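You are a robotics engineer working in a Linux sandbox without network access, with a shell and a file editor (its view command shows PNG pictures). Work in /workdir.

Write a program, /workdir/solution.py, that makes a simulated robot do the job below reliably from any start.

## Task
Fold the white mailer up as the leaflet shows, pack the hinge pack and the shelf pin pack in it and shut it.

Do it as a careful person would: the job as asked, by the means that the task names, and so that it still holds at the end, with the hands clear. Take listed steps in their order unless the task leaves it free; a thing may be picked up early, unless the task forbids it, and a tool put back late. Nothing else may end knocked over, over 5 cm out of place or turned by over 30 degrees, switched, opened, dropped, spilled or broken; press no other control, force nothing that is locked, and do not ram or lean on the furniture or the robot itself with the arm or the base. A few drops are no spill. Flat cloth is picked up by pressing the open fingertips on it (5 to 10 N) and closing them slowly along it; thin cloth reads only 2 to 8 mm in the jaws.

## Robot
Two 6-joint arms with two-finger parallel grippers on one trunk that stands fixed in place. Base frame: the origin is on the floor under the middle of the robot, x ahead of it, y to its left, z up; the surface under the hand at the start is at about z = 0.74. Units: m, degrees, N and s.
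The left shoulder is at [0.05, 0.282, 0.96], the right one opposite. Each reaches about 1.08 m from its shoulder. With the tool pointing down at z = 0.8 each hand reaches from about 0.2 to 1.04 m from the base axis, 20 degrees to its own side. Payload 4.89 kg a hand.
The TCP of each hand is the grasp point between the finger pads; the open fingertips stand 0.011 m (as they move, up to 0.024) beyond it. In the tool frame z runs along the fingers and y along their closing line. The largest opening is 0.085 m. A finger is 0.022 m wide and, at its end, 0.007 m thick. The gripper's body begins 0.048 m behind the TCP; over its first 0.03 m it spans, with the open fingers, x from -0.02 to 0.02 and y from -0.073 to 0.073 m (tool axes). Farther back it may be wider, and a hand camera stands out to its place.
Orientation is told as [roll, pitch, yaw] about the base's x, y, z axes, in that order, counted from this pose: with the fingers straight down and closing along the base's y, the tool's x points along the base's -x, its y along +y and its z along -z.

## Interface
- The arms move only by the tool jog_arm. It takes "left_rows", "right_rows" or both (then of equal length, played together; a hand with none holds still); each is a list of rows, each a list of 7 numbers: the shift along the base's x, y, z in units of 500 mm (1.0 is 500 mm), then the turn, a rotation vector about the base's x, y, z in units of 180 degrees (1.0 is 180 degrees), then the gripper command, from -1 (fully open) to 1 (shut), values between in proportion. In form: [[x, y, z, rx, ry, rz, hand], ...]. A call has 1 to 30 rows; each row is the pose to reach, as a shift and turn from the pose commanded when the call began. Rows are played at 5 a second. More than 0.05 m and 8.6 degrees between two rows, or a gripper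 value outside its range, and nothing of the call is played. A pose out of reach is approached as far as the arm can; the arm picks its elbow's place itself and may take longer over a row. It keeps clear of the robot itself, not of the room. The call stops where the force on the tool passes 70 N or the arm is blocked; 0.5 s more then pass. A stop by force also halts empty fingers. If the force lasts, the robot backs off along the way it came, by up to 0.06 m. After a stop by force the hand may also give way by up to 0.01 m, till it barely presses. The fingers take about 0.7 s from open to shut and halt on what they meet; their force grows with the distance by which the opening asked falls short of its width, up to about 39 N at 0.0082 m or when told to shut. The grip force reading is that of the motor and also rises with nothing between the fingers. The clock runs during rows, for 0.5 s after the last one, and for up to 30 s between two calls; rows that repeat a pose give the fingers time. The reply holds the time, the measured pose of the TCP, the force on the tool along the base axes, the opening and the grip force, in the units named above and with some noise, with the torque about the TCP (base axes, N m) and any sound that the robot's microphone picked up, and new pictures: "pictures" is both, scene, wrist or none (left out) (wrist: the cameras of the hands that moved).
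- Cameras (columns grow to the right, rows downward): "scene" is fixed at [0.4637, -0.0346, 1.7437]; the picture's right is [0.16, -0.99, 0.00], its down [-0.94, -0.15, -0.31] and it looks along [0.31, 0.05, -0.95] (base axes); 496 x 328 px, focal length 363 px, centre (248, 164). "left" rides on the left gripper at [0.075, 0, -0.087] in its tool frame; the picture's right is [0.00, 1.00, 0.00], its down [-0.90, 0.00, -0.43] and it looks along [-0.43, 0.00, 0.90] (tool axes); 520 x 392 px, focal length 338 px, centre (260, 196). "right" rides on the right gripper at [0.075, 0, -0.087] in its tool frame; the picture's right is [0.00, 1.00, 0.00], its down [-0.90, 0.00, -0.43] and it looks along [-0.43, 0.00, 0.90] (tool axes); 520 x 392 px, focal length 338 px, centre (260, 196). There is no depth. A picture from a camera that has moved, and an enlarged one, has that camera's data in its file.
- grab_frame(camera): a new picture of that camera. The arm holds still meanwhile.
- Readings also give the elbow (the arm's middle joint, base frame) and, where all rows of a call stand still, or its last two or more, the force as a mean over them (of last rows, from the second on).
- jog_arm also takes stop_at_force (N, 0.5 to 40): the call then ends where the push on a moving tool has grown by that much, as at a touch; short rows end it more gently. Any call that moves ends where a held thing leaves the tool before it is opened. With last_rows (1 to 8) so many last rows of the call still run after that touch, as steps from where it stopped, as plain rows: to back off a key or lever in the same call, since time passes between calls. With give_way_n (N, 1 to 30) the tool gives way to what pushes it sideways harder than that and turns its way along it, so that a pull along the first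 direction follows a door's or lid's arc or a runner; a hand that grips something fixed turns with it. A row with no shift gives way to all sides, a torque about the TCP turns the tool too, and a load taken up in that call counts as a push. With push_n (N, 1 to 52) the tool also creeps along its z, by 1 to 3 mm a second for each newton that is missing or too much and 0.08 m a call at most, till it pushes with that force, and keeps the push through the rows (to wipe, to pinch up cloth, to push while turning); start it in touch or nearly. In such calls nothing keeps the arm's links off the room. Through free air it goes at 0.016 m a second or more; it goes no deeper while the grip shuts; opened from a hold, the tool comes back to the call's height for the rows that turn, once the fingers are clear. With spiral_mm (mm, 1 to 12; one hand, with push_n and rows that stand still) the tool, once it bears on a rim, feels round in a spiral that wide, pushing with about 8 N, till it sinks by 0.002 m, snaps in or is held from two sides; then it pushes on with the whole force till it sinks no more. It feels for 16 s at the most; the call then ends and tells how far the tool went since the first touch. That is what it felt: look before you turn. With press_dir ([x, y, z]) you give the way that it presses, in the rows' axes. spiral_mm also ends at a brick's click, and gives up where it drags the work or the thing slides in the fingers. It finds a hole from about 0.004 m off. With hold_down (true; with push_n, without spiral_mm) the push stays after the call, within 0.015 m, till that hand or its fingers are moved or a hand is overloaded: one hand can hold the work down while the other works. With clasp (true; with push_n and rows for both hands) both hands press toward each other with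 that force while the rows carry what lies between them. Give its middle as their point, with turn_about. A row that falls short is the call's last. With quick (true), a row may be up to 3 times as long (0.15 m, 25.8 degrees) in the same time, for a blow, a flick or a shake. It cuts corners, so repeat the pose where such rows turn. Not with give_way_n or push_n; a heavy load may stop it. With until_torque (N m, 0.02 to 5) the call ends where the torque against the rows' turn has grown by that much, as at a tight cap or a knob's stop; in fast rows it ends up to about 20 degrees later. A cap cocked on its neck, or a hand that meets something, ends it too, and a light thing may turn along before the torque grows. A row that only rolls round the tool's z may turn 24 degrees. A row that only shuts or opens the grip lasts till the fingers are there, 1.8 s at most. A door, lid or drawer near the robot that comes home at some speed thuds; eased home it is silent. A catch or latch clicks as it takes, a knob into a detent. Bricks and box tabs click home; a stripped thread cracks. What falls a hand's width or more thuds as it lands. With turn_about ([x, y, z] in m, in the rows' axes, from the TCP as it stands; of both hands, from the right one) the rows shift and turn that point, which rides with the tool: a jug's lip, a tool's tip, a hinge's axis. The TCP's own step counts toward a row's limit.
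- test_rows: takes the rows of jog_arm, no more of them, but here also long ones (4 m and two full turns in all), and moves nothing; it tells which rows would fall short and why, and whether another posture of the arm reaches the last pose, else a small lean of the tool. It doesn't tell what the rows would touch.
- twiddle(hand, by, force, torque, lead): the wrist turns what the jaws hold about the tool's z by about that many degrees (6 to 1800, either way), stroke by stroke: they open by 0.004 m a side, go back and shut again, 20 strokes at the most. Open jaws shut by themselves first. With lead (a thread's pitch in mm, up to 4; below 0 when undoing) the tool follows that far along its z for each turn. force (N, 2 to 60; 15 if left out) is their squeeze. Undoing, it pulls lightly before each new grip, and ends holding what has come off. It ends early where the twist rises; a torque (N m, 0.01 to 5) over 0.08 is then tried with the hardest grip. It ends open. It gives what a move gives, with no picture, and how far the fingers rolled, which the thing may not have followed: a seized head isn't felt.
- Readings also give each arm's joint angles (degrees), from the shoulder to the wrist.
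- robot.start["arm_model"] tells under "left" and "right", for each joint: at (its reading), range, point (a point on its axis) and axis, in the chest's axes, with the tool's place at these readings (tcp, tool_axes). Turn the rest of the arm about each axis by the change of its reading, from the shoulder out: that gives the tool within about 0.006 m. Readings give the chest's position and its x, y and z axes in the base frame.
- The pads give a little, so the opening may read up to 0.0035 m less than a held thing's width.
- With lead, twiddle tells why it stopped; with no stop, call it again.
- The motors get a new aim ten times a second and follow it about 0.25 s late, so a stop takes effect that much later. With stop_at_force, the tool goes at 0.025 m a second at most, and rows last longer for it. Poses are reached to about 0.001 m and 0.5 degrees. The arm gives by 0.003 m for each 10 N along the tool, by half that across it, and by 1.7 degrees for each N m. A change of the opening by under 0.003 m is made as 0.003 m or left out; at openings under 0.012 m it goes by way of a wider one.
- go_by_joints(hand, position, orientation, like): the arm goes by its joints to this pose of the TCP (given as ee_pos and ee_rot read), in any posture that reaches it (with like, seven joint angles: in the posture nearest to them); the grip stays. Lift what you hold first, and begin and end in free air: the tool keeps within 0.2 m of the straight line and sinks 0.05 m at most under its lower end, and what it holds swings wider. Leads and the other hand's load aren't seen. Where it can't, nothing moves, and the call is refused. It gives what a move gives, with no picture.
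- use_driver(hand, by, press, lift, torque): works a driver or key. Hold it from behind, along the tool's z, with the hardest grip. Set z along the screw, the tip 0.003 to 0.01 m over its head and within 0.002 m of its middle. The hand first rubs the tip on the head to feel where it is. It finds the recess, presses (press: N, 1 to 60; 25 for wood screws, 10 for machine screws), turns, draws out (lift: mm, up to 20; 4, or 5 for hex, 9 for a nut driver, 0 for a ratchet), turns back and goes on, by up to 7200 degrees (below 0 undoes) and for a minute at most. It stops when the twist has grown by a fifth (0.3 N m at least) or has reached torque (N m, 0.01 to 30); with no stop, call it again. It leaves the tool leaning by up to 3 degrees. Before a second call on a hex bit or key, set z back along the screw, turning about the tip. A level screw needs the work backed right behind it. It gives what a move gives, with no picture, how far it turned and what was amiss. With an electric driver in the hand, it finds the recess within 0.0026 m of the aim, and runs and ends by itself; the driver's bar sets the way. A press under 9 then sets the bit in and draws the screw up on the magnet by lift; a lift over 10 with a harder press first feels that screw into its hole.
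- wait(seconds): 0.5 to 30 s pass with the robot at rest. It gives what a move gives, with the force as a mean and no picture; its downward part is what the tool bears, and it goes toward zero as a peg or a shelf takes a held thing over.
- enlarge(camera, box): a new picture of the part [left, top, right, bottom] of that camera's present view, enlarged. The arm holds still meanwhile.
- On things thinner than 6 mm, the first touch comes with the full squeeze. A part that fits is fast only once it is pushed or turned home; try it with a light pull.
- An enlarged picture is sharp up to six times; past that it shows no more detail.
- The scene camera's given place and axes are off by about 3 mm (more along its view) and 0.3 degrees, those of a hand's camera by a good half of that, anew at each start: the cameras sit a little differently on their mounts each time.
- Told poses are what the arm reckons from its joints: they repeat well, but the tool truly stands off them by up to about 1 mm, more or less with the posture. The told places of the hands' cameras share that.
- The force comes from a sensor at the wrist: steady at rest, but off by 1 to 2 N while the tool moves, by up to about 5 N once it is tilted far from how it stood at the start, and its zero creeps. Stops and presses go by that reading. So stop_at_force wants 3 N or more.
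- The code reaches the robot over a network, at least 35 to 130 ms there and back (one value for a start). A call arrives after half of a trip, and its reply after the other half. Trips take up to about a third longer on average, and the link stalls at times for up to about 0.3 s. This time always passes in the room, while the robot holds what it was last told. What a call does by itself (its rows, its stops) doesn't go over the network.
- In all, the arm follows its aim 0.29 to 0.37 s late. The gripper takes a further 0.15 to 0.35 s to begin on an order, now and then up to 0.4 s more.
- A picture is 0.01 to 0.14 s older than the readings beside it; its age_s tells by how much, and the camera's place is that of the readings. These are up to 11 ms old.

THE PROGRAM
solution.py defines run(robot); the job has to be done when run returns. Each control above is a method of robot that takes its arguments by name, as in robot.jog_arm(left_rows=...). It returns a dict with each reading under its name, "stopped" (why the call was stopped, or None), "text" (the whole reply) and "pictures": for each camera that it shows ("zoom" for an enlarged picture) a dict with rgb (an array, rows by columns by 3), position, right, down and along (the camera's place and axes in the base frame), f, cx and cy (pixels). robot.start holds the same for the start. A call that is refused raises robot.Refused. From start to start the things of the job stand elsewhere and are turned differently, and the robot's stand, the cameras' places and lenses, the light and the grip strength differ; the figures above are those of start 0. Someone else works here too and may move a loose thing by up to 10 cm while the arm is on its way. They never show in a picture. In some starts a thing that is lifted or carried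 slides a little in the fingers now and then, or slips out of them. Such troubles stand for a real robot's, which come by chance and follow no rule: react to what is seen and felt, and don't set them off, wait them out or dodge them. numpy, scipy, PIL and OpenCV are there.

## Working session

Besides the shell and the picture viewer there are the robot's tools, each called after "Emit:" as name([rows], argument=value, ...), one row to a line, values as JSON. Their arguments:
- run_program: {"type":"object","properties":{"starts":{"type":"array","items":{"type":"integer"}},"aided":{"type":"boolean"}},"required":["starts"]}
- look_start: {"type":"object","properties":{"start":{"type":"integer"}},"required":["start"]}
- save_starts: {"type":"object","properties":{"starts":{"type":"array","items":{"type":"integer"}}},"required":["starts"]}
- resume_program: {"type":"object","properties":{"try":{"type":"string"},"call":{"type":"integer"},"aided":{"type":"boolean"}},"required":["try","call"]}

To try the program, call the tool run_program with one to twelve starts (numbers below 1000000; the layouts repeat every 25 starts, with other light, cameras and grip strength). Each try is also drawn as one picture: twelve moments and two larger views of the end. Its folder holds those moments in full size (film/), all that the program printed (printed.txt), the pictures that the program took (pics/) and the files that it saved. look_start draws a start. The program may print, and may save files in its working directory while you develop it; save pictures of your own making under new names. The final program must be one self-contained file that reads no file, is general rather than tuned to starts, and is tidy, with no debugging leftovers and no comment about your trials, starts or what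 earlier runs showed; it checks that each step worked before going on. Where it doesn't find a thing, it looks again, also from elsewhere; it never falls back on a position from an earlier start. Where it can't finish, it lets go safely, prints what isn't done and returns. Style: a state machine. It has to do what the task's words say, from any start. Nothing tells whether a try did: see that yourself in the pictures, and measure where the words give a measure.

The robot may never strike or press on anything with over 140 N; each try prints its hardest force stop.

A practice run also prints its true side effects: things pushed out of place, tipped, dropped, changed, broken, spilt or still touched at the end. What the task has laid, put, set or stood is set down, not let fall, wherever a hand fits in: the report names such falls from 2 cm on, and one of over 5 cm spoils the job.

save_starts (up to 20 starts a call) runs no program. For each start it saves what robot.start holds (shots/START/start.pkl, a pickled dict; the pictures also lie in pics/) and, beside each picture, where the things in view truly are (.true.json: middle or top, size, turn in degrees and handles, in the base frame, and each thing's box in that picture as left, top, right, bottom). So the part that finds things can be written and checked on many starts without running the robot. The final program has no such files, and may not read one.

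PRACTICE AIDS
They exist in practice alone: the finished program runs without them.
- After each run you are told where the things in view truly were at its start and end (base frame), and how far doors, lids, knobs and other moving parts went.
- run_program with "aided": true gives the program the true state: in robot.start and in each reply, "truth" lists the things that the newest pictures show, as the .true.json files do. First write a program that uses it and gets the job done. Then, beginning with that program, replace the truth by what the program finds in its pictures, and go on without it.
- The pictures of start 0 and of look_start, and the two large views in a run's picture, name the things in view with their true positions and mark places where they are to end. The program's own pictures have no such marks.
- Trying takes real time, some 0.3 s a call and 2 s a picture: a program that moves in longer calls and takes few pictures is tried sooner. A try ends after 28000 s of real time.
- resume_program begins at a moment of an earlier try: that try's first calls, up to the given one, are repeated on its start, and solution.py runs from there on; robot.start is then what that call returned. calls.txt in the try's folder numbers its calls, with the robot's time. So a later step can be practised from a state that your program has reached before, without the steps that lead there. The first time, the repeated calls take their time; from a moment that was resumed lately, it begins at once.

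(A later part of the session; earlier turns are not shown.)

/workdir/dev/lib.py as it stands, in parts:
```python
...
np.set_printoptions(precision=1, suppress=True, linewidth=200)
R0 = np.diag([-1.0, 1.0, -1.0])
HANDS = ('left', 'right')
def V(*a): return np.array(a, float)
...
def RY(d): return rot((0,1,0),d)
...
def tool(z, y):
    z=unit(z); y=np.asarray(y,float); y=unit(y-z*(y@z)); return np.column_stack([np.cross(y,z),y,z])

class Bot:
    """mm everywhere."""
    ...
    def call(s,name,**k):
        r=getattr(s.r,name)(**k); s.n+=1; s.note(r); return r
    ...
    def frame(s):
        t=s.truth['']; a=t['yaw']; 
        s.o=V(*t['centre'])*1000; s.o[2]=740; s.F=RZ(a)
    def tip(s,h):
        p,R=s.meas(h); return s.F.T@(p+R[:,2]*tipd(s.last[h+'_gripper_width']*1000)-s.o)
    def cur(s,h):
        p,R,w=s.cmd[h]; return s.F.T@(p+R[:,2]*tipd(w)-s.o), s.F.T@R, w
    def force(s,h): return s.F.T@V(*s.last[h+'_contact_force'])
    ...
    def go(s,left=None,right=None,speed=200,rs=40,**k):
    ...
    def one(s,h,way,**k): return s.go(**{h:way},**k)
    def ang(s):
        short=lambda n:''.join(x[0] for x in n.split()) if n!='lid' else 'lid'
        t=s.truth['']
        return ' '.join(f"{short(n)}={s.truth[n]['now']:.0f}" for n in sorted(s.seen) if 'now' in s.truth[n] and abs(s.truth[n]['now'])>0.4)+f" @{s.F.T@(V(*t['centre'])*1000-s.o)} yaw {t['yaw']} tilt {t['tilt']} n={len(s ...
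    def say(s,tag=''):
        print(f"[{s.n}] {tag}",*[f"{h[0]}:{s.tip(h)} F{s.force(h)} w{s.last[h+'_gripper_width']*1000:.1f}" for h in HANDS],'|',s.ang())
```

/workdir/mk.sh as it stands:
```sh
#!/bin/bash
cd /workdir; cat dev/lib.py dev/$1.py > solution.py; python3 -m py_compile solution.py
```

```bash
cd /workdir; head -c 2200 runs/005_start13/printed.txt; ls runs/005_start13/pics; cat > mont.py <<'E'
import sys,glob
from PIL import Image, ImageDraw
# usage: mont.py out cols scale files...
out,cols,sc=sys.argv[1],int(sys.argv[2]),float(sys.argv[3]); fs=sys.argv[4:]
ims=[Image.open(f).convert('RGB') for f in fs]
W=int(max(i.size[0] for i in ims)*sc); H=int(max(i.size[1] for i in ims)*sc)
M=Image.new('RGB',(W*cols,H*((len(ims)+cols-1)//cols)))
for k,(im,f) in enumerate(zip(ims,fs)):
    im=im.resize((int(im.size[0]*sc),int(im.size[1]*sc)),Image.LANCZOS); d=ImageDraw.Draw(im); d.rectangle((0,0,100,11),fill=0); d.text((1,0),f.split('/')[-1][:-4],fill=(255,255,0))
    M.paste(im,((k%cols)*W,(k//cols)*H))
M.save(out)
E
python3 mont.py pics/a.png 2 1.4 runs/005_start13/pics/018_{scene,left}.png runs/005_start13/pics/02*_left.png
```

```text
[1] start l:[-199.1   -0.8  250.1] F[ 0.1 -0.2  0.5] w85.2 r:[ 189.7 -119.9  250.4] F[ 0.1 -0.   0.6] w85.2 |  @[0. 0. 1.] yaw -81.0 tilt 0 n=16
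[2] above l:[-199.4    0.2  249.8] F[-0.   0.5  0. ] w85.2 r:[ 189.8 -110.2   10. ] F[ 0.2 -0.3  0. ] w85.2 |  @[0. 0. 1.] yaw -81.0 tilt 0 n=16
[3] touch 85 l:[-199.3    0.1  249.8] F[0.  0.3 0. ] w85.2 r:[ 189.7 -110.     0.3] F[ 0.1 -0.4  1.2] w85.2 |  @[0. 0. 1.] yaw -81.0 tilt 0 n=16
clock: 8.0
left_ee_pos: [0.7059, 0.2259, 1.0007]
left_ee_rot: [-0.1, -0.1, 8.9]
left_contact_force: [0.3, 0.0, 0.0]
left_torque: [0.0, 0.05, 0.0]
left_gripper_width: 0.0852
left_finger_force: 0.2
left_joint angles: [5.2, 25.3, 0.0, 79.7, 105.1, 89.9, 14.1]
left_elbow: [0.24, 0.3961, 1.3437]
right_ee_pos: [0.6581, -0.1756, 0.7512]
right_ee_rot: [0.0, 0.1, 8.9]
right_contact_force: [-0.4, -0.2, 1.2]
right_torque: [0.01, -0.06, 0.01]
right_gripper_width: 0.0852
right_finger_force: 0.7
right_joint angles: [10.2, 39.8, 0.0, 98.6, 138.3, 90.0, 1.4]
right_elbow: [0.326, -0.365, 1.2869]
right joints allow a turn about the tool's z of: [170.0, -170.0]
chest position: [-0.0, 0.0001, 0.96]
chest axes: [[1.0, 0.0, 0.0], [0.0, 1.0, 0.0], [0.0, 0.0, 1.0]]
stopped in row 7 (right hand): the force on the tool changed by as much as was asked; the commanded pose now lies on the row's line, as far along as the tool got
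[4] wait l:[-199.3    0.1  249.8] F[0.1 0.5 0. ] w85.2 r:[ 189.7 -110.     0.4] F[ 0.  -0.6  1.1] w85.2 |  @[0. 0. 1.] yaw -81.0 tilt 0 n=16
[5] above l:[-199.3    0.1  249.8] F[-0.1  0.1  0.1] w85.2 r:[ 189.9 -110.     9.9] F[ 0.6 -0.4  0.4] w60.4 |  @[0. 0. 1.] yaw -81.0 tilt 0 n=16
[6] touch 60 l:[-199.3    0.2  249.8] F[-0.1  0.  -0.2] w85.2 r:[ 190.  -109.8    0.7] F[-0.2 -0.3  0.9] w60.4 |  @[0. 0. 1.] yaw -81.0 tilt 0 n=16
[7] wait l:[-199.3    0.1  249.8] F[ 0.1 -0.2  0.1] w85.2 r:[ 190.  -109.8    0.7] F[-0.3 -0.2  0.6] w60.4 |  @[0. 0. 1.] yaw -81.0 tilt 0 n=16
[8] above l:[-199.3    0.2  249.8] F[-0.1  0.1 -0.1] w85.2 r:[ 190.1 -110.     9.9] F[ 0.3  0.1 -0.3] w40.4 |  @[0. 0. 1.] yaw -81.0 tilt 0 n=16
[9] touch 40 l:[-199.3    0.2  249.8] F[ 0.2 -0.   0. ] w85.2 r:[ 190.  -109.6    0.5] F[0.3 0.6 1. ] w40.4 |  @[0. 0. 1.] yaw -000_left.json
000_left.png
000_right.json
000_right.png
000_scene.json
000_scene.png
023_left.json
023_left.png
023_scene.json
023_scene.png
025_left.json
025_left.png
028_left.json
028_left.pngTraceback (most recent call last):
  File "/workdir/mont.py", line 5, in <module>
    ims=[Image.open(f).convert('RGB') for f in fs]
         ~~~~~~~~~~^^^
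    fp = builtins.open(filename, "rb")
FileNotFoundError: [Errno 2] No such file or directory: 'runs/005_start13/pics/018_scene.png'
```

View /workdir/pics/a.png

```text
The path /workdir/pics/a.png does not exist. Please provide a valid path.
```

```bash
cd /workdir; cat runs/005_start13/calls.txt | tail -8; python3 mont.py pics/a.png 2 1.4 runs/005_start13/pics/023_scene.png runs/005_start13/pics/02*_left.png
```

```text
15 25.8 s jog_arm
16 26.9 s wait
17 30.0 s jog_arm
18 34.6 s jog_arm
19 36.5 s jog_arm
20 36.6 s grab_frame
21 39.6 s jog_arm
22 39.7 s grab_frame
```

View /workdir/pics/a.png

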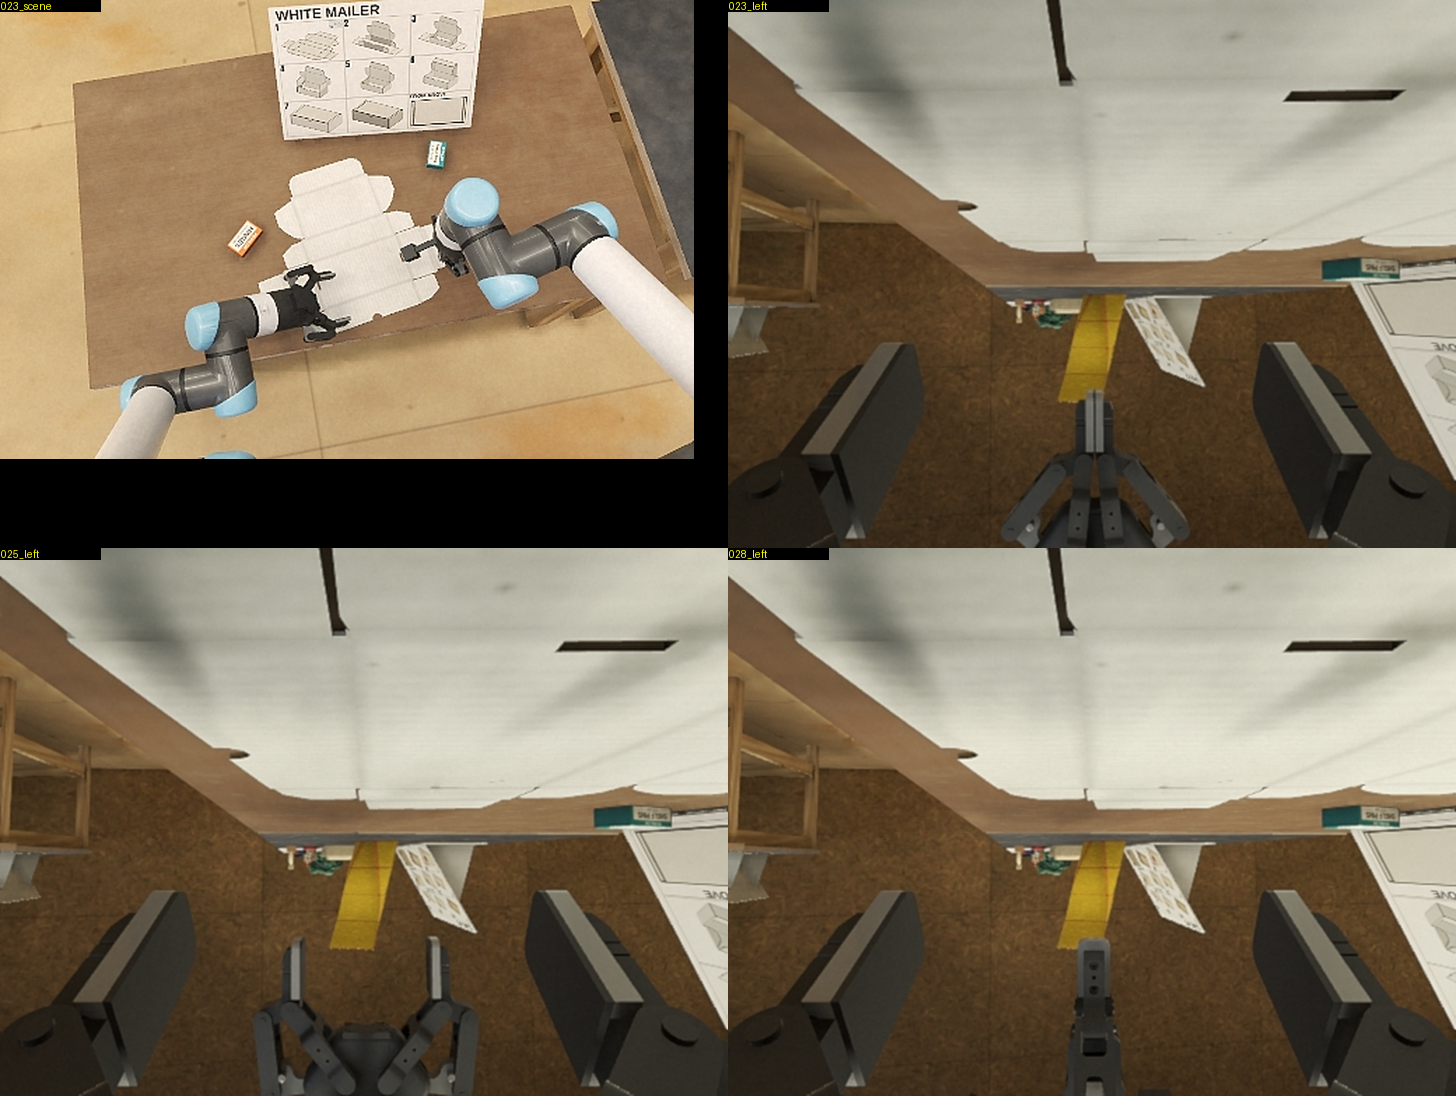

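```bash
cd /workdir; cat > dev/e2.py <<'E'
def run(robot):
    b=Bot(robot); b.frame()
    D=V(0,0,-1)
    Rd=tool(D,(-1,0,0))   # camera toward the robot
    Rl=RY(-25)@Rd; Rr=RY(0)@Rd
    b.go(left=[((-60,20,150),Rl,0),((-60,20,15),Rl,0)],right=[((60,-125,150),Rr,0),((60,-125,10),Rr,0)])
    b.one('left',[((-60,20,-5),Rl,0)],speed=15,stop_at_force=4); b.say('hold')
    p=b.cur('left')[0]; b.one('left',[(p+V(0,0,-4),),(None,),(None,)]); b.say('hold')
    b.one('right',[((60,-125,-5),)],speed=15,stop_at_force=3); b.say('table')
    z=b.cur('right')[0][2]+0.5
    b.one('right',[((60,-122,z),)])
    b.one('right',[((60,-108,z),)],speed=8,stop_at_force=4); b.say('edge')
    v=b.cur('right')[0][1]
    for h in (0,1,2,4,6,9,12,16):
        b.one('right',[((60,v+1.0+53-np.sqrt(53**2-h*h),z+h),),(None,),(None,)]); b.say(f'lift {h}')
    b.call('grab_frame',camera='right')
    def at(th):
        t=np.radians(th)
        if th<=90: return (60,-51.5-53*np.cos(t)-1.4*np.sin(t)-11,max(2,53*np.sin(t)-12))
        r=42
        return (60,-51.5-r*np.cos(t)-1.4*np.sin(t)-11,1.4+r*np.sin(t)-1.4*np.cos(t))
    prev=20
    for top in (30,60,90,110,130):
        for th in range(prev,top+1,10):
            b.one('right',[(at(th),),(None,),(None,)],speed=60); b.say(f'at {th}')
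        back=max(top-60,10)
        b.one('right',[(at(th),) for th in range(top,back-1,-10)],speed=60); b.say(f'release from {top}')
        b.call('wait',seconds=5); b.say('5 s')
        prev=back+10
    b.call('wait',seconds=30); b.say('30 s')
    b.call('grab_frame',camera='right')
    b.say('end')
E
./mk.sh e2
```

```text
(no output)
```

Emit:
run_program(starts=[13], aided=true)

```text
start 13: the program ran to its end; ended at 131 s after 58 calls; force stops 0; side effects: mailer is still touched; picture: runs/006_start13/film.png
truly, at the start (base frame, m): white mailer middle [0.737, 0.029, 0.741], turned -81.0 degrees; hinge pack middle [0.849, 0.255, 0.749], turned 135.0 degrees; white mailer inside top [0.741, 0.03, 0.743], turned -81.0 degrees; shelf pin pack middle [0.965, -0.186, 0.749], turned 160.0 degrees
truly, at the end (base frame, m): white mailer middle [0.743, 0.029, 0.741], turned -78.0 degrees; hinge pack middle [0.849, 0.255, 0.749], turned 135.0 degrees; white mailer inside top [0.747, 0.03, 0.743], turned -78.0 degrees; shelf pin pack middle [0.965, -0.186, 0.749], turned 160.0 degrees; white mailer left outer wall middle [0.718, 0.152, 0.741], turned to 0.0 degrees (shut 90.0, open 0.0); white mailer front wall middle [0.667, 0.013, 0.741], turned to 0.0 degrees (shut 90.0, open 0.0); white mailer right front ear middle [0.692, -0.101, 0.742], turned to -0.0 degrees (shut 90.0, open 0.0); white mailer left wall top middle [0.711, 0.181, 0.742], turned to -0.0 degrees (shut 90.0, open 0.0); white mailer back wall middle [0.82, 0.045, 0.741], turned to 0.0 degrees (shut 90.0, open 0.0); white mailer left front ear middle [0.644, 0.128, 0.742], turned to 0.0 degrees (shut 90.0, open 0.0); white mailer left inner wall middle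 [0.705, 0.209, 0.742], turned to -0.0 degrees (shut 90.0, open 0.0); white mailer right outer wall middle [0.769, -0.093, 0.741], turned to 0.0 degrees (shut 90.0, open 0.0); white mailer left lid wing middle [0.873, 0.165, 0.741], turned to 0.0 degrees (shut 90.0, open 0.0); white mailer right wall top middle [0.775, -0.122, 0.742], turned to -0.0 degrees (shut 90.0, open 0.0); white mailer lid middle [0.894, 0.061, 0.741], turned to -0.0 degrees (shut 90.0, open 0.0); white mailer right inner wall middle [0.781, -0.151, 0.741], turned to -0.0 degrees (shut 90.0, open 0.0)
truly, parts that move: white mailer left outer wall turns from 90 (shut) to 0 (open) degrees: -0 at the start, -0 to -0 on the way, 0 at the end; white mailer right front ear turns from 90 (shut) to 0 (open) degrees: -0 at the start, -0 to -0 on the way, -0 at the end; white mailer left back ear turns from 90 (shut) to 0 (open) degrees: 0 at the start, 0 to 0 on the way, 0 at the end; white mailer front wall turns from 90 (shut) to 0 (open) degrees: 0 at the start, 0 to 0 on the way, 0 at the end; white mailer left wall top turns from 90 (shut) to 0 (open) degrees: -0 at the start, -0 to -0 on the way, -0 at the end; white mailer back wall turns from 90 (shut) to 0 (open) degrees: -0 at the start, -0 to -0 on the way, 0 at the end; white mailer left front ear turns from 90 (shut) to 0 (open) degrees: -0 at the start, -0 to -0 on the way, 0 at the end; white mailer left inner wall turns from 90 (shut) to 0 (open) degrees: 0 at the start, 0 to 0 on the way, -0 at the end
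0.1 0.1 2.4] w0.0 r:[ 60.1 -73.4  39.6] F[-0.5  0.4  0.2] w0.0 |  @[0.9 5.9 1. ] yaw -78.0 tilt 0 n=16
[42] at 90 l:[-59.5  19.8   4.5] F[-0.2  0.3  2.4] w0.0 r:[ 59.9 -63.9  40.8] F[-0.2 -0.2  1. ] w0.0 |  @[0.9 5.9 1. ] yaw -78.0 tilt 0 n=16
[43] at 100 l:[-59.5  19.8   4.5] F[0.1 0.2 2.4] w0.0 r:[ 60.  -56.4  42.5] F[-0.1 -1.2  0.6] w0.0 |  @[0.9 5.9 1. ] yaw -78.0 tilt 0 n=16
[44] at 110 l:[-59.5  19.8   4.5] F[-0.  -0.1  2.4] w0.0 r:[ 60.  -49.8  40.8] F[-0.2 -0.3  0.1] w0.0 |  @[0.9 5.9 1. ] yaw -78.0 tilt 0 n=16
[45] release from 110 l:[-59.5  19.8   4.6] F[0.2 0.1 2.2] w0.0 r:[ 60.3 -97.8  28.1] F[ 0.4  0.3 -0.6] w0.0 |  @[0.9 5.9 1. ] yaw -78.0 tilt 0 n=16
[46] 5 s l:[-59.5  19.8   4.5] F[0.1 0.1 2.4] w0.0 r:[ 60.3 -97.7  28.2] F[ 0.3  0.2 -0.4] w0.0 |  @[0.9 5.9 1. ] yaw -78.0 tilt 0 n=16
[47] at 60 l:[-59.5  19.8   4.5] F[0.  0.1 2.6] w0.0 r:[ 59.2 -90.6  33.5] F[-0.4 -0.3 -0.4] w0.0 |  @[0.9 5.9 1. ] yaw -78.0 tilt 0 n=16
[48] at 70 l:[-59.5  19.8   4.5] F[-0.2  0.2  2.4] w0.0 r:[ 59.7 -82.4  36.9] F[ 0.6 -0.2 -0.2] w0.0 |  @[0.9 5.9 1. ] yaw -78.0 tilt 0 n=16
[49] at 80 l:[-59.5  19.8   4.5] F[-0.1  0.   2.5] w0.0 r:[ 59.9 -72.8  40.1] F[-0.1  0.2  0.5] w0.0 |  @[0.9 5.9 1. ] yaw -78.0 tilt 0 n=16
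[50] at 90 l:[-59.5  19.8   4.5] F[-0.1  0.   2.5] w0.0 r:[ 59.7 -64.   40.2] F[-0.4 -0.3 -0.7] w0.0 |  @[0.9 5.9 1. ] yaw -78.0 tilt 0 n=16
[51] at 100 l:[-59.5  19.8   4.5] F[0.  0.  2.5] w0.0 r:[ 60.1 -56.4  42.6] F[ 0.  -0.4 -0.7] w0.0 |  @[0.9 5.9 1. ] yaw -78.0 tilt 0 n=16
[52] at 110 l:[-59.5  19.8   4.5] F[-0.2  0.   2.5] w0.0 r:[ 60.2 -49.5  40.5] F[-0.9  0.3  0.2] w0.0 |  @[0.9 5.9 1. ] yaw -78.0 tilt 0 n=16
[53] at 120 l:[-59.5  19.8   4.5] F[-0.1  0.1  2.5] w0.0 r:[ 59.8 -42.5  37.6] F[ 0.4  0.1 -0.3] w0.0 |  @[0.9 5.9 1. ] yaw -78.0 tilt 0 n=16
[54] at 130 l:[-59.5  19.8   4.5] F[0.  0.  2.6] w0.0 r:[ 59.7 -36.8  33.7] F[-0.1 -0.2  0.1] w0.0 |  @[0.9 5.9 1. ] yaw -78.0 tilt 0 n=16
[55] release from 130 l:[-59.5  19.8   4.5] F[0.  0.  2.4] w0.0 r:[ 59.7 -81.9  37.4] F[-0.2  0.7  0.9] w0.0 |  @[0.9 5.9 1. ] yaw -78.0 tilt 0 n=16
[56] 5 s l:[-59.5  19.8   4.5] F[-0.1 -0.1  2.4] w0.0 r:[ 59.9 -81.9  37.3] F[-0.2  0.8  0.7] w0.0 |  @[0.9 5.9 1. ] yaw -78.0 tilt 0 n=16
[57] 30 s l:[-59.5  19.8   4.5] F[ 0.1 -0.1  2.3] w0.0 r:[ 59.9 -81.9  37.3] F[-0.   0.4  0.8] w0.0 |  @[0.9 5.9 1. ] yaw -78.0 tilt 0 n=16
[58] end l:[-59.5  19.8   4.5] F[ 0.1 -0.1  2.3] w0.0 r:[ 59.9 -81.9  37.3] F[-0.   0.4  0.8] w0.0 |  @[0.9 5.9 1. ] yaw -78.0 tilt 0 n=16
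```

```bash
cd /workdir; head -16 runs/006_start13/printed.txt
```

```text
[2] hold l:[-59.6  19.8   4.5] F[-0.3  0.   1.9] w0.0 r:[  60.  -124.9   10.2] F[-0.1  0.6 -0.5] w0.0 |  @[0. 0. 1.] yaw -81.0 tilt 0 n=16
[3] hold l:[-59.7  19.9   4. ] F[-0.6 -1.8  8.1] w0.0 r:[  59.9 -125.    10.3] F[-0.   0.5 -0.6] w0.0 |  @[0. 0. 1.] yaw -81.0 tilt 0 n=16
[4] table l:[-59.4  19.9   4.5] F[0.1 0.1 2.9] w0.0 r:[  60.  -125.3    0.6] F[0.8 0.1 0.7] w0.0 |  @[0. 0. 1.] yaw -81.0 tilt 0 n=16
[6] edge l:[-59.6  19.9   4.6] F[-0.3  0.5  2.4] w0.0 r:[  60.1 -108.     0.7] F[-0.5 -1.3  1.5] w0.0 |  @[0.8 4.9 1. ] yaw -79.0 tilt 0 n=16
[7] lift 0 l:[-59.6  19.9   4.5] F[-0.4  0.2  2.5] w0.0 r:[  60.3 -107.3    0.5] F[-0.  -1.3  0.6] w0.0 |  @[0.9 5.9 1. ] yaw -78.0 tilt 0 n=16
[8] lift 1 l:[-59.5  19.9   4.5] F[-0.   0.4  2.5] w0.0 r:[  59.4 -107.1    1.4] F[ 0.6 -0.7  0. ] w0.0 |  @[0.9 5.9 1. ] yaw -78.0 tilt 0 n=16
[9] lift 2 l:[-59.5  19.9   4.5] F[-0.   0.4  2.3] w0.0 r:[  59.3 -107.     2.6] F[ 0.2 -0.2 -0.3] w0.0 |  @[0.9 5.9 1. ] yaw -78.0 tilt 0 n=16
[10] lift 4 l:[-59.5  19.9   4.5] F[-0.4  0.3  2.4] w0.0 r:[  59.7 -106.2    4.7] F[0.5 0.  0.3] w0.0 |  @[0.9 5.9 1. ] yaw -78.0 tilt 0 n=16
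[11] lift 6 l:[-59.5  19.9   4.5] F[0.1 0.4 2.5] w0.0 r:[  59.5 -106.1    6.7] F[ 0.3 -0.5 -0.2] w0.0 |  @[0.9 5.9 1. ] yaw -78.0 tilt 0 n=16
[12] lift 9 l:[-59.5  19.9   4.5] F[-0.1  0.4  2.4] w0.0 r:[  59.7 -106.3    9.7] F[ 1.2 -0.2  0.4] w0.0 |  @[0.9 5.9 1. ] yaw -78.0 tilt 0 n=16
[13] lift 12 l:[-59.5  19.9   4.5] F[-0.1  0.2  2.5] w0.0 r:[  60.1 -105.4   12.8] F[ 1.1 -0.3  0.1] w0.0 |  @[0.9 5.9 1. ] yaw -78.0 tilt 0 n=16
[14] lift 16 l:[-59.5  19.9   4.5] F[0.1 0.1 2.5] w0.0 r:[  60.3 -104.4   16.8] F[ 0.3  0.5 -0.2] w0.0 |  @[0.9 5.9 1. ] yaw -78.0 tilt 0 n=16
[16] at 20 l:[-59.5  19.9   4.5] F[0.1 0.2 2.5] w0.0 r:[  59.4 -112.8    5.5] F[-0.4 -0.2  0.7] w0.0 |  @[0.9 5.9 1. ] yaw -78.0 tilt 0 n=16
[17] at 30 l:[-59.5  19.9   4.5] F[0.1 0.1 2.4] w0.0 r:[  59.7 -108.7   13.9] F[0.2 0.8 0.1] w0.0 |  @[0.9 5.9 1. ] yaw -78.0 tilt 0 n=16
[18] release from 30 l:[-59.5  19.9   4.5] F[0.2 0.2 2.4] w0.0 r:[  59.7 -114.9    1.9] F[-0.6 -0.2  0.4] w0.0 |  @[0.9 5.9 1. ] yaw -78.0 tilt 0 n=16
[19] 5 s l:[-59.5  19.9   4.5] F[0.  0.1 2.3] w0.0 r:[  59.8 -114.9    1.4] F[ 0.1 -0.4  0.3] w0.0 |  @[0.9 5.9 1. ] yaw -78.0 tilt 0 n=16
```

```bash
cd /workdir; python3 - <<'E'
s=open('dev/lib.py').read()
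s=s.replace("R0 = np.diag","import builtins\ndef print(*a):\n    with open('log.txt','a') as f: builtins.print(*a,file=f)\nR0 = np.diag",1)
open('dev/lib.py','w').write(s)
s=open('dev/e2.py').read()
s=s.replace("b.one('left',[(p+V(0,0,-4),),(None,),(None,)]); b.say('hold')","b.one('left',[(None,)]*6,push_n=20,hold_down=True,press_dir=[0,0,-1]); b.say('hold')")
open('dev/e2.py','w').write(s)
E
./mk.sh e2
cat > lg.sh <<'E'
#!/bin/bash
cd /workdir; d=$(ls -d runs/* | sort -V | tail -1); echo $d; f=$(find $d -name log.txt); cat $f
E
chmod +x lg.sh
```

```text
(no output)
```

Emit:
run_program(starts=[13], aided=true)

```text
start 13: the program ran to its end; ended at 131 s after 58 calls; force stops 0; side effects: mailer is still touched; picture: runs/007_start13/film.png
truly, at the start (base frame, m): white mailer middle [0.737, 0.029, 0.741], turned -81.0 degrees; hinge pack middle [0.849, 0.255, 0.749], turned 135.0 degrees; white mailer inside top [0.741, 0.03, 0.743], turned -81.0 degrees; shelf pin pack middle [0.965, -0.186, 0.749], turned 160.0 degrees
truly, at the end (base frame, m): white mailer middle [0.739, 0.029, 0.741], turned -81.0 degrees; hinge pack middle [0.849, 0.255, 0.749], turned 135.0 degrees; white mailer inside top [0.743, 0.03, 0.743], turned -81.0 degrees; shelf pin pack middle [0.965, -0.186, 0.749], turned 160.0 degrees; white mailer left outer wall middle [0.719, 0.152, 0.742], turned to 0.1 degrees (shut 90.0, open 0.0); white mailer right front ear middle [0.682, -0.099, 0.742], turned to -0.0 degrees (shut 90.0, open 0.0); white mailer front wall middle [0.662, 0.017, 0.742], turned to 0.9 degrees (shut 90.0, open 0.0); white mailer left wall top middle [0.714, 0.182, 0.742], turned to -0.0 degrees (shut 90.0, open 0.0);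 white mailer back wall middle [0.816, 0.041, 0.741], turned to 0.0 degrees (shut 90.0, open 0.0); white mailer left front ear middle [0.645, 0.133, 0.742], turned to 0.0 degrees (shut 90.0, open 0.0); white mailer left inner wall middle [0.71, 0.211, 0.742], turned to -0.0 degrees (shut 90.0, open 0.0); white mailer right outer wall middle [0.759, -0.094, 0.742], turned to 0.0 degrees (shut 90.0, open 0.0); white mailer right wall top middle [0.764, -0.124, 0.742], turned to -0.0 degrees (shut 90.0, open 0.0); white mailer left lid wing middle [0.875, 0.158, 0.741], turned to 0.0 degrees (shut 90.0, open 0.0); white mailer lid middle [0.891, 0.054, 0.742], turned to -0.0 degrees (shut 90.0, open 0.0); white mailer right inner wall middle [0.768, -0.152, 0.742], turned to -0.0 degrees (shut 90.0, open 0.0)
truly, parts that move: white mailer left outer wall turns from 90 (shut) to 0 (open) degrees: -0 at the start, -0 to 0.1 on the way, 0.1 at the end; white mailer right front ear turns from 90 (shut) to 0 (open) degrees: -0 at the start, -0 to -0 on the way, -0 at the end; white mailer left back ear turns from 90 (shut) to 0 (open) degrees: 0 at the start, 0 to 0.1 on the way, 0.1 at the end; white mailer front wall turns from 90 (shut) to 0 (open) degrees: 0 at the start, 0 to 1.8 on the way, 0.9 at the end; white mailer left wall top turns from 90 (shut) to 0 (open) degrees: -0 at the start, -0 to -0 on the way, -0 at the end; white mailer back wall turns from 90 (shut) to 0 (open) degrees: -0 at the start, -0 to -0 on the way, 0 at the end; white mailer left front ear turns from 90 (shut) to 0 (open) degrees: -0 at the start, -0 to -0 on the way, 0 at the end; white mailer left inner wall turns from 90 (shut) to 0 (open) degrees: 0 at the start, 0 to 0 on the way, -0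 at the end
```

```bash
cd /workdir; ./lg.sh | cut -c1-200 | sed 's/ w0.0//g; s/  */ /g'
```

```text
runs/007_start13
[2] hold l:[-59.6 19.8 4.5] F[-0.3 0. 1.9] r:[ 60. -124.9 10.2] F[-0.1 0.6 -0.5] | @[0. 0. 1.] yaw -81.0 tilt 0 n=16
[3] hold l:[-59.8 19.9 3.3] F[-1.8 -5.4 21.4] r:[ 59.9 -125.3 10.6] F[ 0.3 0.5 -0.4] | @[0. 0. 1.] yaw -81.0 tilt 0 n=16
[4] table l:[-59.6 20. 3.3] F[-1.5 -4.9 19.7] r:[ 60.5 -125.8 0.4] F[0.4 0.3 0.8] | @[0. 0. 1.] yaw -81.0 tilt 0 n=16
[6] edge l:[-59.6 20.8 3.3] F[-1.3 -2.9 19.2] r:[ 59.8 -115.2 1.3] F[0.2 0.2 0.4] | @[0.2 1. 1. ] yaw -81.0 tilt 0 n=16
[7] lift 0 l:[-59.6 20.8 3.3] F[-1.3 -3. 19.2] r:[ 59.3 -114. 0.2] F[-0. -1.4 1.1] | @[0.2 1. 1. ] yaw -81.0 tilt 0 n=16
[8] lift 1 l:[-59.6 20.8 3.3] F[-1.3 -2.9 19.3] r:[ 59.4 -114.4 1.8] F[ 0.5 -0.4 0.3] | @[0.2 1. 1. ] yaw -81.0 tilt 0 n=16
[9] lift 2 l:[-59.6 20.8 3.4] F[-1.2 -3.1 19.4] r:[ 59.7 -113.9 2.1] F[ 0.4 -1.4 0.6] | @[0.2 1. 1. ] yaw -81.0 tilt 0 n=16
[10] lift 4 l:[-59.6 20.8 3.3] F[-1.5 -2.9 19.3] r:[ 59.8 -114.4 4.5] F[ 0.4 -0.4 0. ] | @[0.2 1. 1. ] yaw -81.0 tilt 0 n=16
[11] lift 6 l:[-59.6 20.8 3.4] F[-1.4 -2.8 19.3] r:[ 59.9 -113.7 6. ] F[ 0.6 -0.9 -0.2] | @[0.2 1. 1. ] yaw -81.0 tilt 0 n=16
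[12] lift 9 l:[-59.6 20.8 3.4] F[-1.3 -2.7 19.4] r:[ 59.4 -113.2 9.4] F[ 0.8 -0.1 0.4] | @[0.2 1. 1. ] yaw -81.0 tilt 0 n=16
[13] lift 12 l:[-59.6 20.8 3.3] F[-1.1 -2.8 19.1] r:[ 59.6 -113. 12.2] F[ 0.9 -0.5 0.1] | @[0.2 1. 1. ] yaw -81.0 tilt 0 n=16
[14] lift 16 l:[-59.6 20.8 3.4] F[-1.4 -2.8 19.2] r:[ 59.3 -111.8 16.3] F[ 1. 0.4 -0.7] | @[0.2 1. 1. ] yaw -81.0 tilt 0 n=16
[16] at 20 l:[-59.6 20.8 3.4] F[-1.2 -2.5 19.2] r:[ 59.4 -112.5 6. ] F[ 0. -0.4 1.1] | @[0.2 1. 1. ] yaw -81.0 tilt 0 n=16
[17] at 30 l:[-59.6 20.8 3.4] F[-1.1 -2.7 19.3] r:[ 59.2 -108.9 14. ] F[-0.1 0.6 -0.2] | @[0.2 1. 1. ] yaw -81.0 tilt 0 n=16
[18] release from 30 l:[-59.6 20.8 3.4] F[-1.2 -2.9 19.1] r:[ 59.5 -115. 1.9] F[ 0.2 -0.4 0.2] | @[0.2 1. 1. ] yaw -81.0 tilt 0 n=16
[19] 5 s l:[-59.6 20.9 3.4] F[-1. -2.6 19.1] r:[ 59.5 -114.9 1.9] F[ 0.2 -0.3 0. ] | @[0.2 1. 1. ] yaw -81.0 tilt 0 n=16
[20] at 20 l:[-59.6 20.9 3.4] F[-1.1 -2.4 19. ] r:[ 59.8 -113.6 4.8] F[ 1.1 -2.9 0.3] | fw=2 @[0.3 2. 1. ] yaw -81.0 tilt 0 n=16
[21] at 30 l:[-59.6 21. 3.4] F[-1. -2.3 19.2] r:[ 59. -109.1 13.9] F[-0.5 -1. -0.7] | fw=1 @[0.3 2. 1. ] yaw -81.0 tilt 0 n=16
[22] at 40 l:[-59.6 21. 3.4] F[-0.8 -2. 19. ] r:[ 59.8 -104.6 21.3] F[-0.3 -0.5 -0.7] | fw=1 @[0.3 2. 1. ] yaw -81.0 tilt 0 n=16
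[23] at 50 l:[-59.6 21. 3.4] F[-0.7 -2.1 18.9] r:[ 59.3 -97.8 27.9] F[ 0.7 0.5 -1.1] | fw=1 @[0.3 2. 1. ] yaw -81.0 tilt 0 n=16
[24] at 60 l:[-59.6 21. 3.4] F[-1.1 -2.2 18.9] r:[ 59.2 -90.2 33.6] F[ 1. 0.6 -0.2] | fw=1 @[0.3 2. 1. ] yaw -81.0 tilt 0 n=16
[25] release from 60 l:[-59.6 21. 3.4] F[-1.1 -1.9 18.8] r:[ 59.2 -115.1 1.5] F[0. 0.3 0.3] | fw=1 @[0.3 2. 1. ] yaw -81.0 tilt 0 n=16
[26] 5 s l:[-59.6 21.1 3.4] F[-1. -2.1 19. ] r:[ 59.2 -115. 1.6] F[-0. 0.6 0. ] | fw=1 @[0.3 2. 1. ] yaw -81.0 tilt 0 n=16
[27] at 20 l:[-59.6 21.1 3.4] F[-1. -2. 19.] r:[ 59. -112.9 6. ] F[ 1. -0.3 -0.6] | fw=1 @[0.3 2. 1. ] yaw -81.0 tilt 0 n=16
[28] at 30 l:[-59.6 21.1 3.4] F[-1. -1.9 18.9] r:[ 59.3 -109.4 14.2] F[ 0.2 -0.5 0.1] | fw=1 @[0.3 2. 1. ] yaw -81.0 tilt 0 n=16
[29] at 40 l:[-59.6 21.1 3.4] F[-1.1 -1.7 18.9] r:[ 59.3 -103.7 22. ] F[-0.2 0.4 -0.6] | fw=1 @[0.3 2. 1. ] yaw -81.0 tilt 0 n=16
[30] at 50 l:[-59.6 21.1 3.4] F[-1. -1.7 18.9] r:[ 59. -97.7 28.2] F[-0.3 0.2 0. ] | fw=1 @[0.3 2. 1. ] yaw -81.0 tilt 0 n=16
[31] at 60 l:[-59.6 21.1 3.4] F[-1. -1.7 19.1] r:[ 59.5 -90.8 33.3] F[ 0.7 -1. -0.1] | fw=1 @[0.3 2. 1. ] yaw -81.0 tilt 0 n=16
[32] at 70 l:[-59.6 21.1 3.4] F[-1. -1.5 18.9] r:[ 59.1 -82.2 37.3] F[ 0.3 0.1 -0.6] | fw=1 @[0.3 2. 1. ] yaw -81.0 tilt 0 n=16
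[33] at 80 l:[-59.6 21.1 3.4] F[-0.8 -1.8 18.9] r:[ 59.6 -73. 39.7] F[0.1 0.3 0.3] | fw=1 @[0.3 2. 1. ] yaw -81.0 tilt 0 n=16
[34] at 90 l:[-59.6 21.1 3.4] F[-1. -1.7 18.8] r:[ 59.7 -64.1 40.7] F[-0.2 -0.1 0.1] | fw=1 @[0.3 2. 1. ] yaw -81.0 tilt 0 n=16
[35] release from 90 l:[-59.6 21.1 3.4] F[-0.9 -1.6 19. ] r:[ 59.3 -109.1 13.8] F[-0.1 -0.5 0.4] | fw=1 @[0.3 2. 1. ] yaw -81.0 tilt 0 n=16
[36] 5 s l:[-59.6 21.3 3.4] F[-1.1 -1.7 18.9] r:[ 59.4 -109.1 13.7] F[ 0. -0.6 0.6] | fw=1 @[0.3 2. 1. ] yaw -81.0 tilt 0 n=16
[37] at 40 l:[-59.6 21.3 3.4] F[-0.9 -1.5 18.9] r:[ 60. -104.3 21.9] F[-0.5 -0.1 -0.2] | fw=1 @[0.3 2. 1. ] yaw -81.0 tilt 0 n=16
[38] at 50 l:[-59.6 21.3 3.4] F[-0.8 -1.4 18.9] r:[ 59.3 -97.8 27.9] F[ 0.7 0.1 -0.4] | fw=1 @[0.3 2. 1. ] yaw -81.0 tilt 0 n=16
[39] at 60 l:[-59.6 21.3 3.4] F[-0.7 -1.2 18.7] r:[ 59.7 -90.7 32.8] F[-0.2 0.1 0. ] | fw=1 @[0.3 2. 1. ] yaw -81.0 tilt 0 n=16
[40] at 70 l:[-59.6 21.3 3.4] F[-0.6 -1.4 18.9] r:[ 59.5 -82. 37.4] F[-0. 0.4 0.9] | fw=1 @[0.3 2. 1. ] yaw -81.0 tilt 0 n=16
[41] at 80 l:[-59.6 21.3 3.4] F[-0.7 -1.5 18.9] r:[ 59.1 -73.2 39.9] F[-0.6 0.4 0.1] | fw=1 @[0.3 2. 1. ] yaw -81.0 tilt 0 n=16
[42] at 90 l:[-59.6 21.3 3.4] F[-0.9 -1.1 18.9] r:[ 59.2 -64. 40.6] F[-0.4 -0. 1.1] | fw=1 @[0.3 2. 1. ] yaw -81.0 tilt 0 n=16
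[43] at 100 l:[-59.6 21.3 3.4] F[-0.8 -1.2 18.9] r:[ 59.3 -56.8 42.6] F[-0.5 -0.9 0.3] | fw=1 @[0.3 2. 1. ] yaw -81.0 tilt 0 n=16
[44] at 110 l:[-59.6 21.3 3.4] F[-0.8 -1.5 18.9] r:[ 59.5 -49.6 41. ] F[-0.3 -0.6 -0.1] | fw=1 @[0.3 2. 1. ] yaw -81.0 tilt 0 n=16
[45] release from 110 l:[-59.6 21.3 3.4] F[-0.8 -1.2 18.8] r:[ 59.6 -98. 28.1] F[ 0.4 0.3 -0.7] | fw=1 @[0.3 2. 1. ] yaw -81.0 tilt 0 n=16
[46] 5 s l:[-59.6 21.3 3.4] F[-0.7 -1.3 18.9] r:[ 59.7 -97.9 28.2] F[ 0.4 0.1 -0.5] | fw=1 @[0.3 2. 1. ] yaw -81.0 tilt 0 n=16
[47] at 60 l:[-59.6 21.3 3.4] F[-0.8 -1.2 19. ] r:[ 59.1 -90.4 32.9] F[-0.4 -0.3 -0.4] | fw=1 @[0.3 2. 1. ] yaw -81.0 tilt 0 n=16
[48] at 70 l:[-59.6 21.3 3.4] F[-0.9 -1. 18.9] r:[ 59.9 -82. 37.8] F[0.1 0.8 0.2] | fw=1 @[0.3 2. 1. ] yaw -81.0 tilt 0 n=16
[49] at 80 l:[-59.6 21.3 3.4] F[-0.7 -1.2 19.1] r:[ 59.7 -73.5 39.9] F[-0.2 0.3 0.8] | fw=1 @[0.3 2. 1. ] yaw -81.0 tilt 0 n=16
[50] at 90 l:[-59.6 21.3 3.4] F[-0.9 -1.2 18.9] r:[ 60. -64. 40.3] F[ 0.1 -0.4 -0.4] | fw=1 @[0.3 2. 1. ] yaw -81.0 tilt 0 n=16
[51] at 100 l:[-59.6 21.3 3.4] F[-0.8 -1.3 18.9] r:[ 59.3 -56.9 42.3] F[-0.4 -0.6 -0.4] | fw=1 @[0.3 2. 1. ] yaw -81.0 tilt 0 n=16
[52] at 110 l:[-59.6 21.3 3.4] F[-0.9 -1.2 18.9] r:[ 59.3 -49.8 40.8] F[-1. 0.2 0.1] | fw=1 @[0.3 2. 1. ] yaw -81.0 tilt 0 n=16
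[53] at 120 l:[-59.6 21.3 3.4] F[-0.8 -1.2 19. ] r:[ 59.7 -42.7 37.4] F[ 0.4 0.1 -0.4] | fw=1 @[0.3 2. 1. ] yaw -81.0 tilt 0 n=16
[54] at 130 l:[-59.6 21.3 3.4] F[-0.8 -1.1 19. ] r:[ 59.6 -36.4 34.1] F[-0.2 -0.2 0.1] | fw=1 @[0.3 2. 1. ] yaw -81.0 tilt 0 n=16
[55] release from 130 l:[-59.6 21.3 3.4] F[-0.9 -1.4 19.1] r:[ 59.8 -81.9 37.5] F[-0. 0.6 0.5] | fw=1 @[0.3 2. 1. ] yaw -81.0 tilt 0 n=16
[56] 5 s l:[-59.6 21.3 3.4] F[-0.8 -1.2 18.8] r:[ 59.8 -81.9 37.4] F[0. 0.8 0.4] | fw=1 @[0.3 2. 1. ] yaw -81.0 tilt 0 n=16
[57] 30 s l:[-59.5 21.4 3.4] F[-0.7 -0.9 18.7] r:[ 59.8 -81.9 37.4] F[0.3 0.4 0.5] | fw=1 @[0.3 2. 1. ] yaw -81.0 tilt 0 n=16
[58] end l:[-59.5 21.4 3.4] F[-0.7 -0.9 18.7] r:[ 59.8 -81.9 37.4] F[0.3 0.4 0.5] | fw=1 @[0.3 2. 1. ] yaw -81.0 tilt 0 n=16
```

```bash
cd /workdir; python3 - <<'E'
s=open('dev/lib.py').read()
i=s.index("    def say(")
s=s[:i]+'''    def say(s,tag='',hs=HANDS):
        f=lambda v:','.join(f'{x:.1f}' for x in v)
        print(f"[{s.n}] {tag}",*[f"{h[0]}:{f(s.tip(h))} F {f(s.force(h))}"+(f" w{s.last[h+'_gripper_width']*1000:.1f}" if s.last[h+'_gripper_width']>0 else '') for h in ([hs] if isinstance(hs,str) else hs)],'|',s.ang())
'''
s=s.replace('''f" @{s.F.T@(V(*t['centre'])*1000-s.o)} yaw {t['yaw']} tilt {t['tilt']} n={len(s.seen)}"''','''f" @{','.join(f'{x:.0f}' for x in s.F.T@(V(*t['centre'])*1000-s.o))} y{t['yaw']:.0f}"+(f" tilt {t['tilt']}" if t['tilt'] else '')''')
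open('dev/lib.py','w').write(s)
E
cat > dev/e3.py <<'E'
def run(robot):
    b=Bot(robot); b.frame()
    D=V(0,0,-1)
    Rd=tool(D,(-1,0,0))   # camera toward the robot
    Rl=RY(-20)@Rd; Rr=RY(0)@Rd
    b.go(left=[((-60,20,150),Rl,0),((-60,20,15),Rl,0)],right=[((60,-125,150),Rr,0),((60,-125,10),Rr,0)])
    b.one('left',[((-60,20,-5),Rl,0)],speed=15,stop_at_force=4)
    b.one('left',[(None,)]*6,push_n=35,hold_down=True,press_dir=[0,0,-1]); b.say('hold')
    b.one('right',[((60,-125,-5),)],speed=15,stop_at_force=3); b.say('table')
    z=b.cur('right')[0][2]+0.3
    dv=list(b.F@V(0,1,0))
    for N in (4,7,10):
        b.one('right',[((60,-122,z),)])
        b.one('right',[((60,-108,z),)],speed=8,stop_at_force=3); b.say('edge')
        b.one('right',[(None,)]*4,push_n=N,press_dir=dv); b.say(f'push {N}')
        for i in range(4):
            p=b.cur('right')[0]
            b.one('right',[(p+V(0,0,1.5),)],speed=4,push_n=N,press_dir=dv); b.say(f'up')
            if b.truth['front wall']['now']>15 or (b.truth['front wall']['now']<1 and b.tip('right')[2]>3): break
        if b.truth['front wall']['now']>4: break
        b.one('right',[((60,-122,10),)])
E
./mk.sh e3
```

```text
(no output)
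```

Emit:
run_program(starts=[13], aided=true)

```text
start 13: the program ran to its end; ended at 26 s after 17 calls; force stops 0; side effects: mailer is still touched; mailer front is still touched; picture: runs/008_start13/film.png
truly, at the start (base frame, m): white mailer middle [0.737, 0.029, 0.741], turned -81.0 degrees; hinge pack middle [0.849, 0.255, 0.749], turned 135.0 degrees; white mailer inside top [0.741, 0.03, 0.743], turned -81.0 degrees; shelf pin pack middle [0.965, -0.186, 0.749], turned 160.0 degrees
truly, at the end (base frame, m): white mailer middle [0.74, 0.029, 0.741], turned -80.0 degrees; hinge pack middle [0.849, 0.255, 0.749], turned 135.0 degrees; white mailer inside top [0.744, 0.029, 0.743], turned -80.0 degrees; shelf pin pack middle [0.965, -0.186, 0.749], turned 160.0 degrees; white mailer left outer wall middle [0.719, 0.152, 0.742], turned to 0.1 degrees (shut 90.0, open 0.0); white mailer front wall middle [0.664, 0.016, 0.744], turned to 5.1 degrees (shut 90.0, open 0.0); white mailer right front ear middle [0.685, -0.1, 0.744], turned to -0.0 degrees (shut 90.0, open 0.0); white mailer back wall middle [0.818, 0.042, 0.741], turned to 0.1 degrees (shut 90.0, open 0.0); white mailer left front ear middle [0.645, 0.131, 0.744], turned to 0.0 degrees (shut 90.0, open 0.0); white mailer right outer wall middle [0.761, -0.094, 0.742], turned to 0.0 degrees (shut 90.0, open 0.0); white mailer left lid wing middle [0.876, 0.159, 0.742], turned to 0.0 degrees (shut 90.0, open 0.0); white mailer right wall top middle [0.766, -0.124, 0.742], turned to -0.0 degrees (shut 90.0, open 0.0); white mailer lid middle [0.893, 0.055, 0.742], turned to -0.0 degrees (shut 90.0, open 0.0); white mailer right inner wall middle [0.771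, -0.153, 0.742], turned to -0.0 degrees (shut 90.0, open 0.0); white mailer right back ear middle [0.836, -0.074, 0.742], turned to 0.0 degrees (shut 90.0, open 0.0); white mailer tuck flap middle [0.964, 0.067, 0.742], turned to -0.0 degrees (shut 90.0, open 0.0)
truly, parts that move: white mailer left outer wall turns from 90 (shut) to 0 (open) degrees: -0 at the start, -0 to 0.1 on the way, 0.1 at the end; white mailer right front ear turns from 90 (shut) to 0 (open) degrees: -0 at the start, -0 to -0 on the way, -0 at the end; white mailer left back ear turns from 90 (shut) to 0 (open) degrees: 0 at the start, 0 to 0.1 on the way, 0.1 at the end; white mailer front wall turns from 90 (shut) to 0 (open) degrees: 0 at the start, 0 to 5.1 on the way, 5.1 at the end; white mailer left wall top turns from 90 (shut) to 0 (open) degrees: -0 at the start, -0 to -0 on the way, -0 at the end; white mailer back wall turns from 90 (shut) to 0 (open) degrees: -0 at the start, -0 to 0.1 on the way, 0.1 at the end; white mailer left front ear turns from 90 (shut) to 0 (open) degrees: -0 at the start, -0 to -0 on the way, 0 at the end; white mailer left inner wall turns from 90 (shut) to 0 (open) degrees: 0 at the start, 0 to 0 on the way, -0 at the end
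```

```bash
cd /workdir; ./lg.sh
```

```text
runs/008_start13
[3] hold l:-59.7,20.2,2.8 F -3.9,-10.1,35.3 r:60.3,-125.9,10.8 F 0.1,0.5,-0.1 |  @0,0,1 y-81
[4] table l:-59.7,20.4,2.8 F -3.9,-9.4,35.3 r:60.5,-125.8,0.6 F 0.0,-1.0,2.1 |  @0,0,1 y-81
[6] edge l:-59.6,20.5,2.8 F -3.5,-8.8,35.1 r:59.7,-118.9,0.4 F 0.7,-0.3,0.5 |  @0,0,1 y-81
[7] push 4 l:-59.6,20.6,2.8 F -3.4,-8.9,34.7 r:59.5,-116.7,0.4 F 0.5,-0.6,1.7 |  @0,1,1 y-81
[8] up l:-59.5,20.7,2.8 F -3.6,-8.6,34.9 r:59.5,-115.1,1.2 F 0.2,-0.3,0.5 |  @0,1,1 y-81
[9] up l:-59.5,21.1,3.0 F -3.2,-7.6,34.3 r:60.2,-114.2,3.1 F 1.5,-4.3,-0.3 | fw=1 @0,1,1 y-81
[12] edge l:-59.4,21.2,3.1 F -3.0,-6.7,34.3 r:59.6,-114.1,0.3 F -0.7,-1.3,0.8 |  @0,1,1 y-81
[13] push 7 l:-59.1,21.9,2.9 F -2.7,-5.6,33.8 r:60.3,-113.0,0.5 F 2.0,-5.5,0.2 | fw=0 @0,2,1 y-81
[14] up l:-59.2,22.0,2.9 F -2.7,-5.3,33.6 r:60.3,-112.7,1.1 F 3.7,-6.0,-0.9 | fw=1 @0,2,1 y-81
[15] up l:-59.2,22.1,2.9 F -2.7,-4.7,33.7 r:60.3,-112.4,2.9 F 3.6,-6.1,-0.7 | fw=3 @0,3,1 y-81
[16] up l:-59.1,22.3,2.9 F -2.3,-4.5,33.5 r:60.0,-112.2,4.3 F 2.7,-5.6,-1.6 | fw=4 @0,3,1 y-81
[17] up l:-59.5,22.2,2.9 F -2.0,-3.6,33.3 r:60.4,-111.0,5.8 F 1.3,-5.4,-1.4 | fw=5 @0,3,1 y-80
```

```bash
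cd /workdir; cat > dev/e4.py <<'E'
def run(robot):
    b=Bot(robot); b.frame()
    dv=list(b.F@V(0,1,0))
    b.say('start')
    for i in range(3):
        p=b.cur('right')[0]
        b.one('right',[(p+V(0,0.5,4),)],speed=8,push_n=6,press_dir=dv); b.say(f'up','right')
    def at(th):
        t=np.radians(th)
        if th<=90: return (60,-51.5-53*np.cos(t)-1.4*np.sin(t)-11,max(2,53*np.sin(t)-12))
        r=42
        return (60,-51.5-r*np.cos(t)-1.4*np.sin(t)-11,1.4+r*np.sin(t)-1.4*np.cos(t))
    prev=30
    for top in (40,60,90,110,130,150):
        for th in range(prev,top+1,10):
            b.one('right',[(at(th),),(None,),(None,),(None,)],speed=60)
            if th>top-15: b.say(f'at {th}','right')
        back=max(top-70,10)
        b.one('right',[(at(th),) for th in range(top,back-1,-10)],speed=60); b.say(f'release from {top}','right')
        b.call('wait',seconds=5); b.say('5 s','right')
        prev=back+10
    b.call('wait',seconds=30); b.say('30 s')
E
./mk.sh e4
```

```text
(no output)
```

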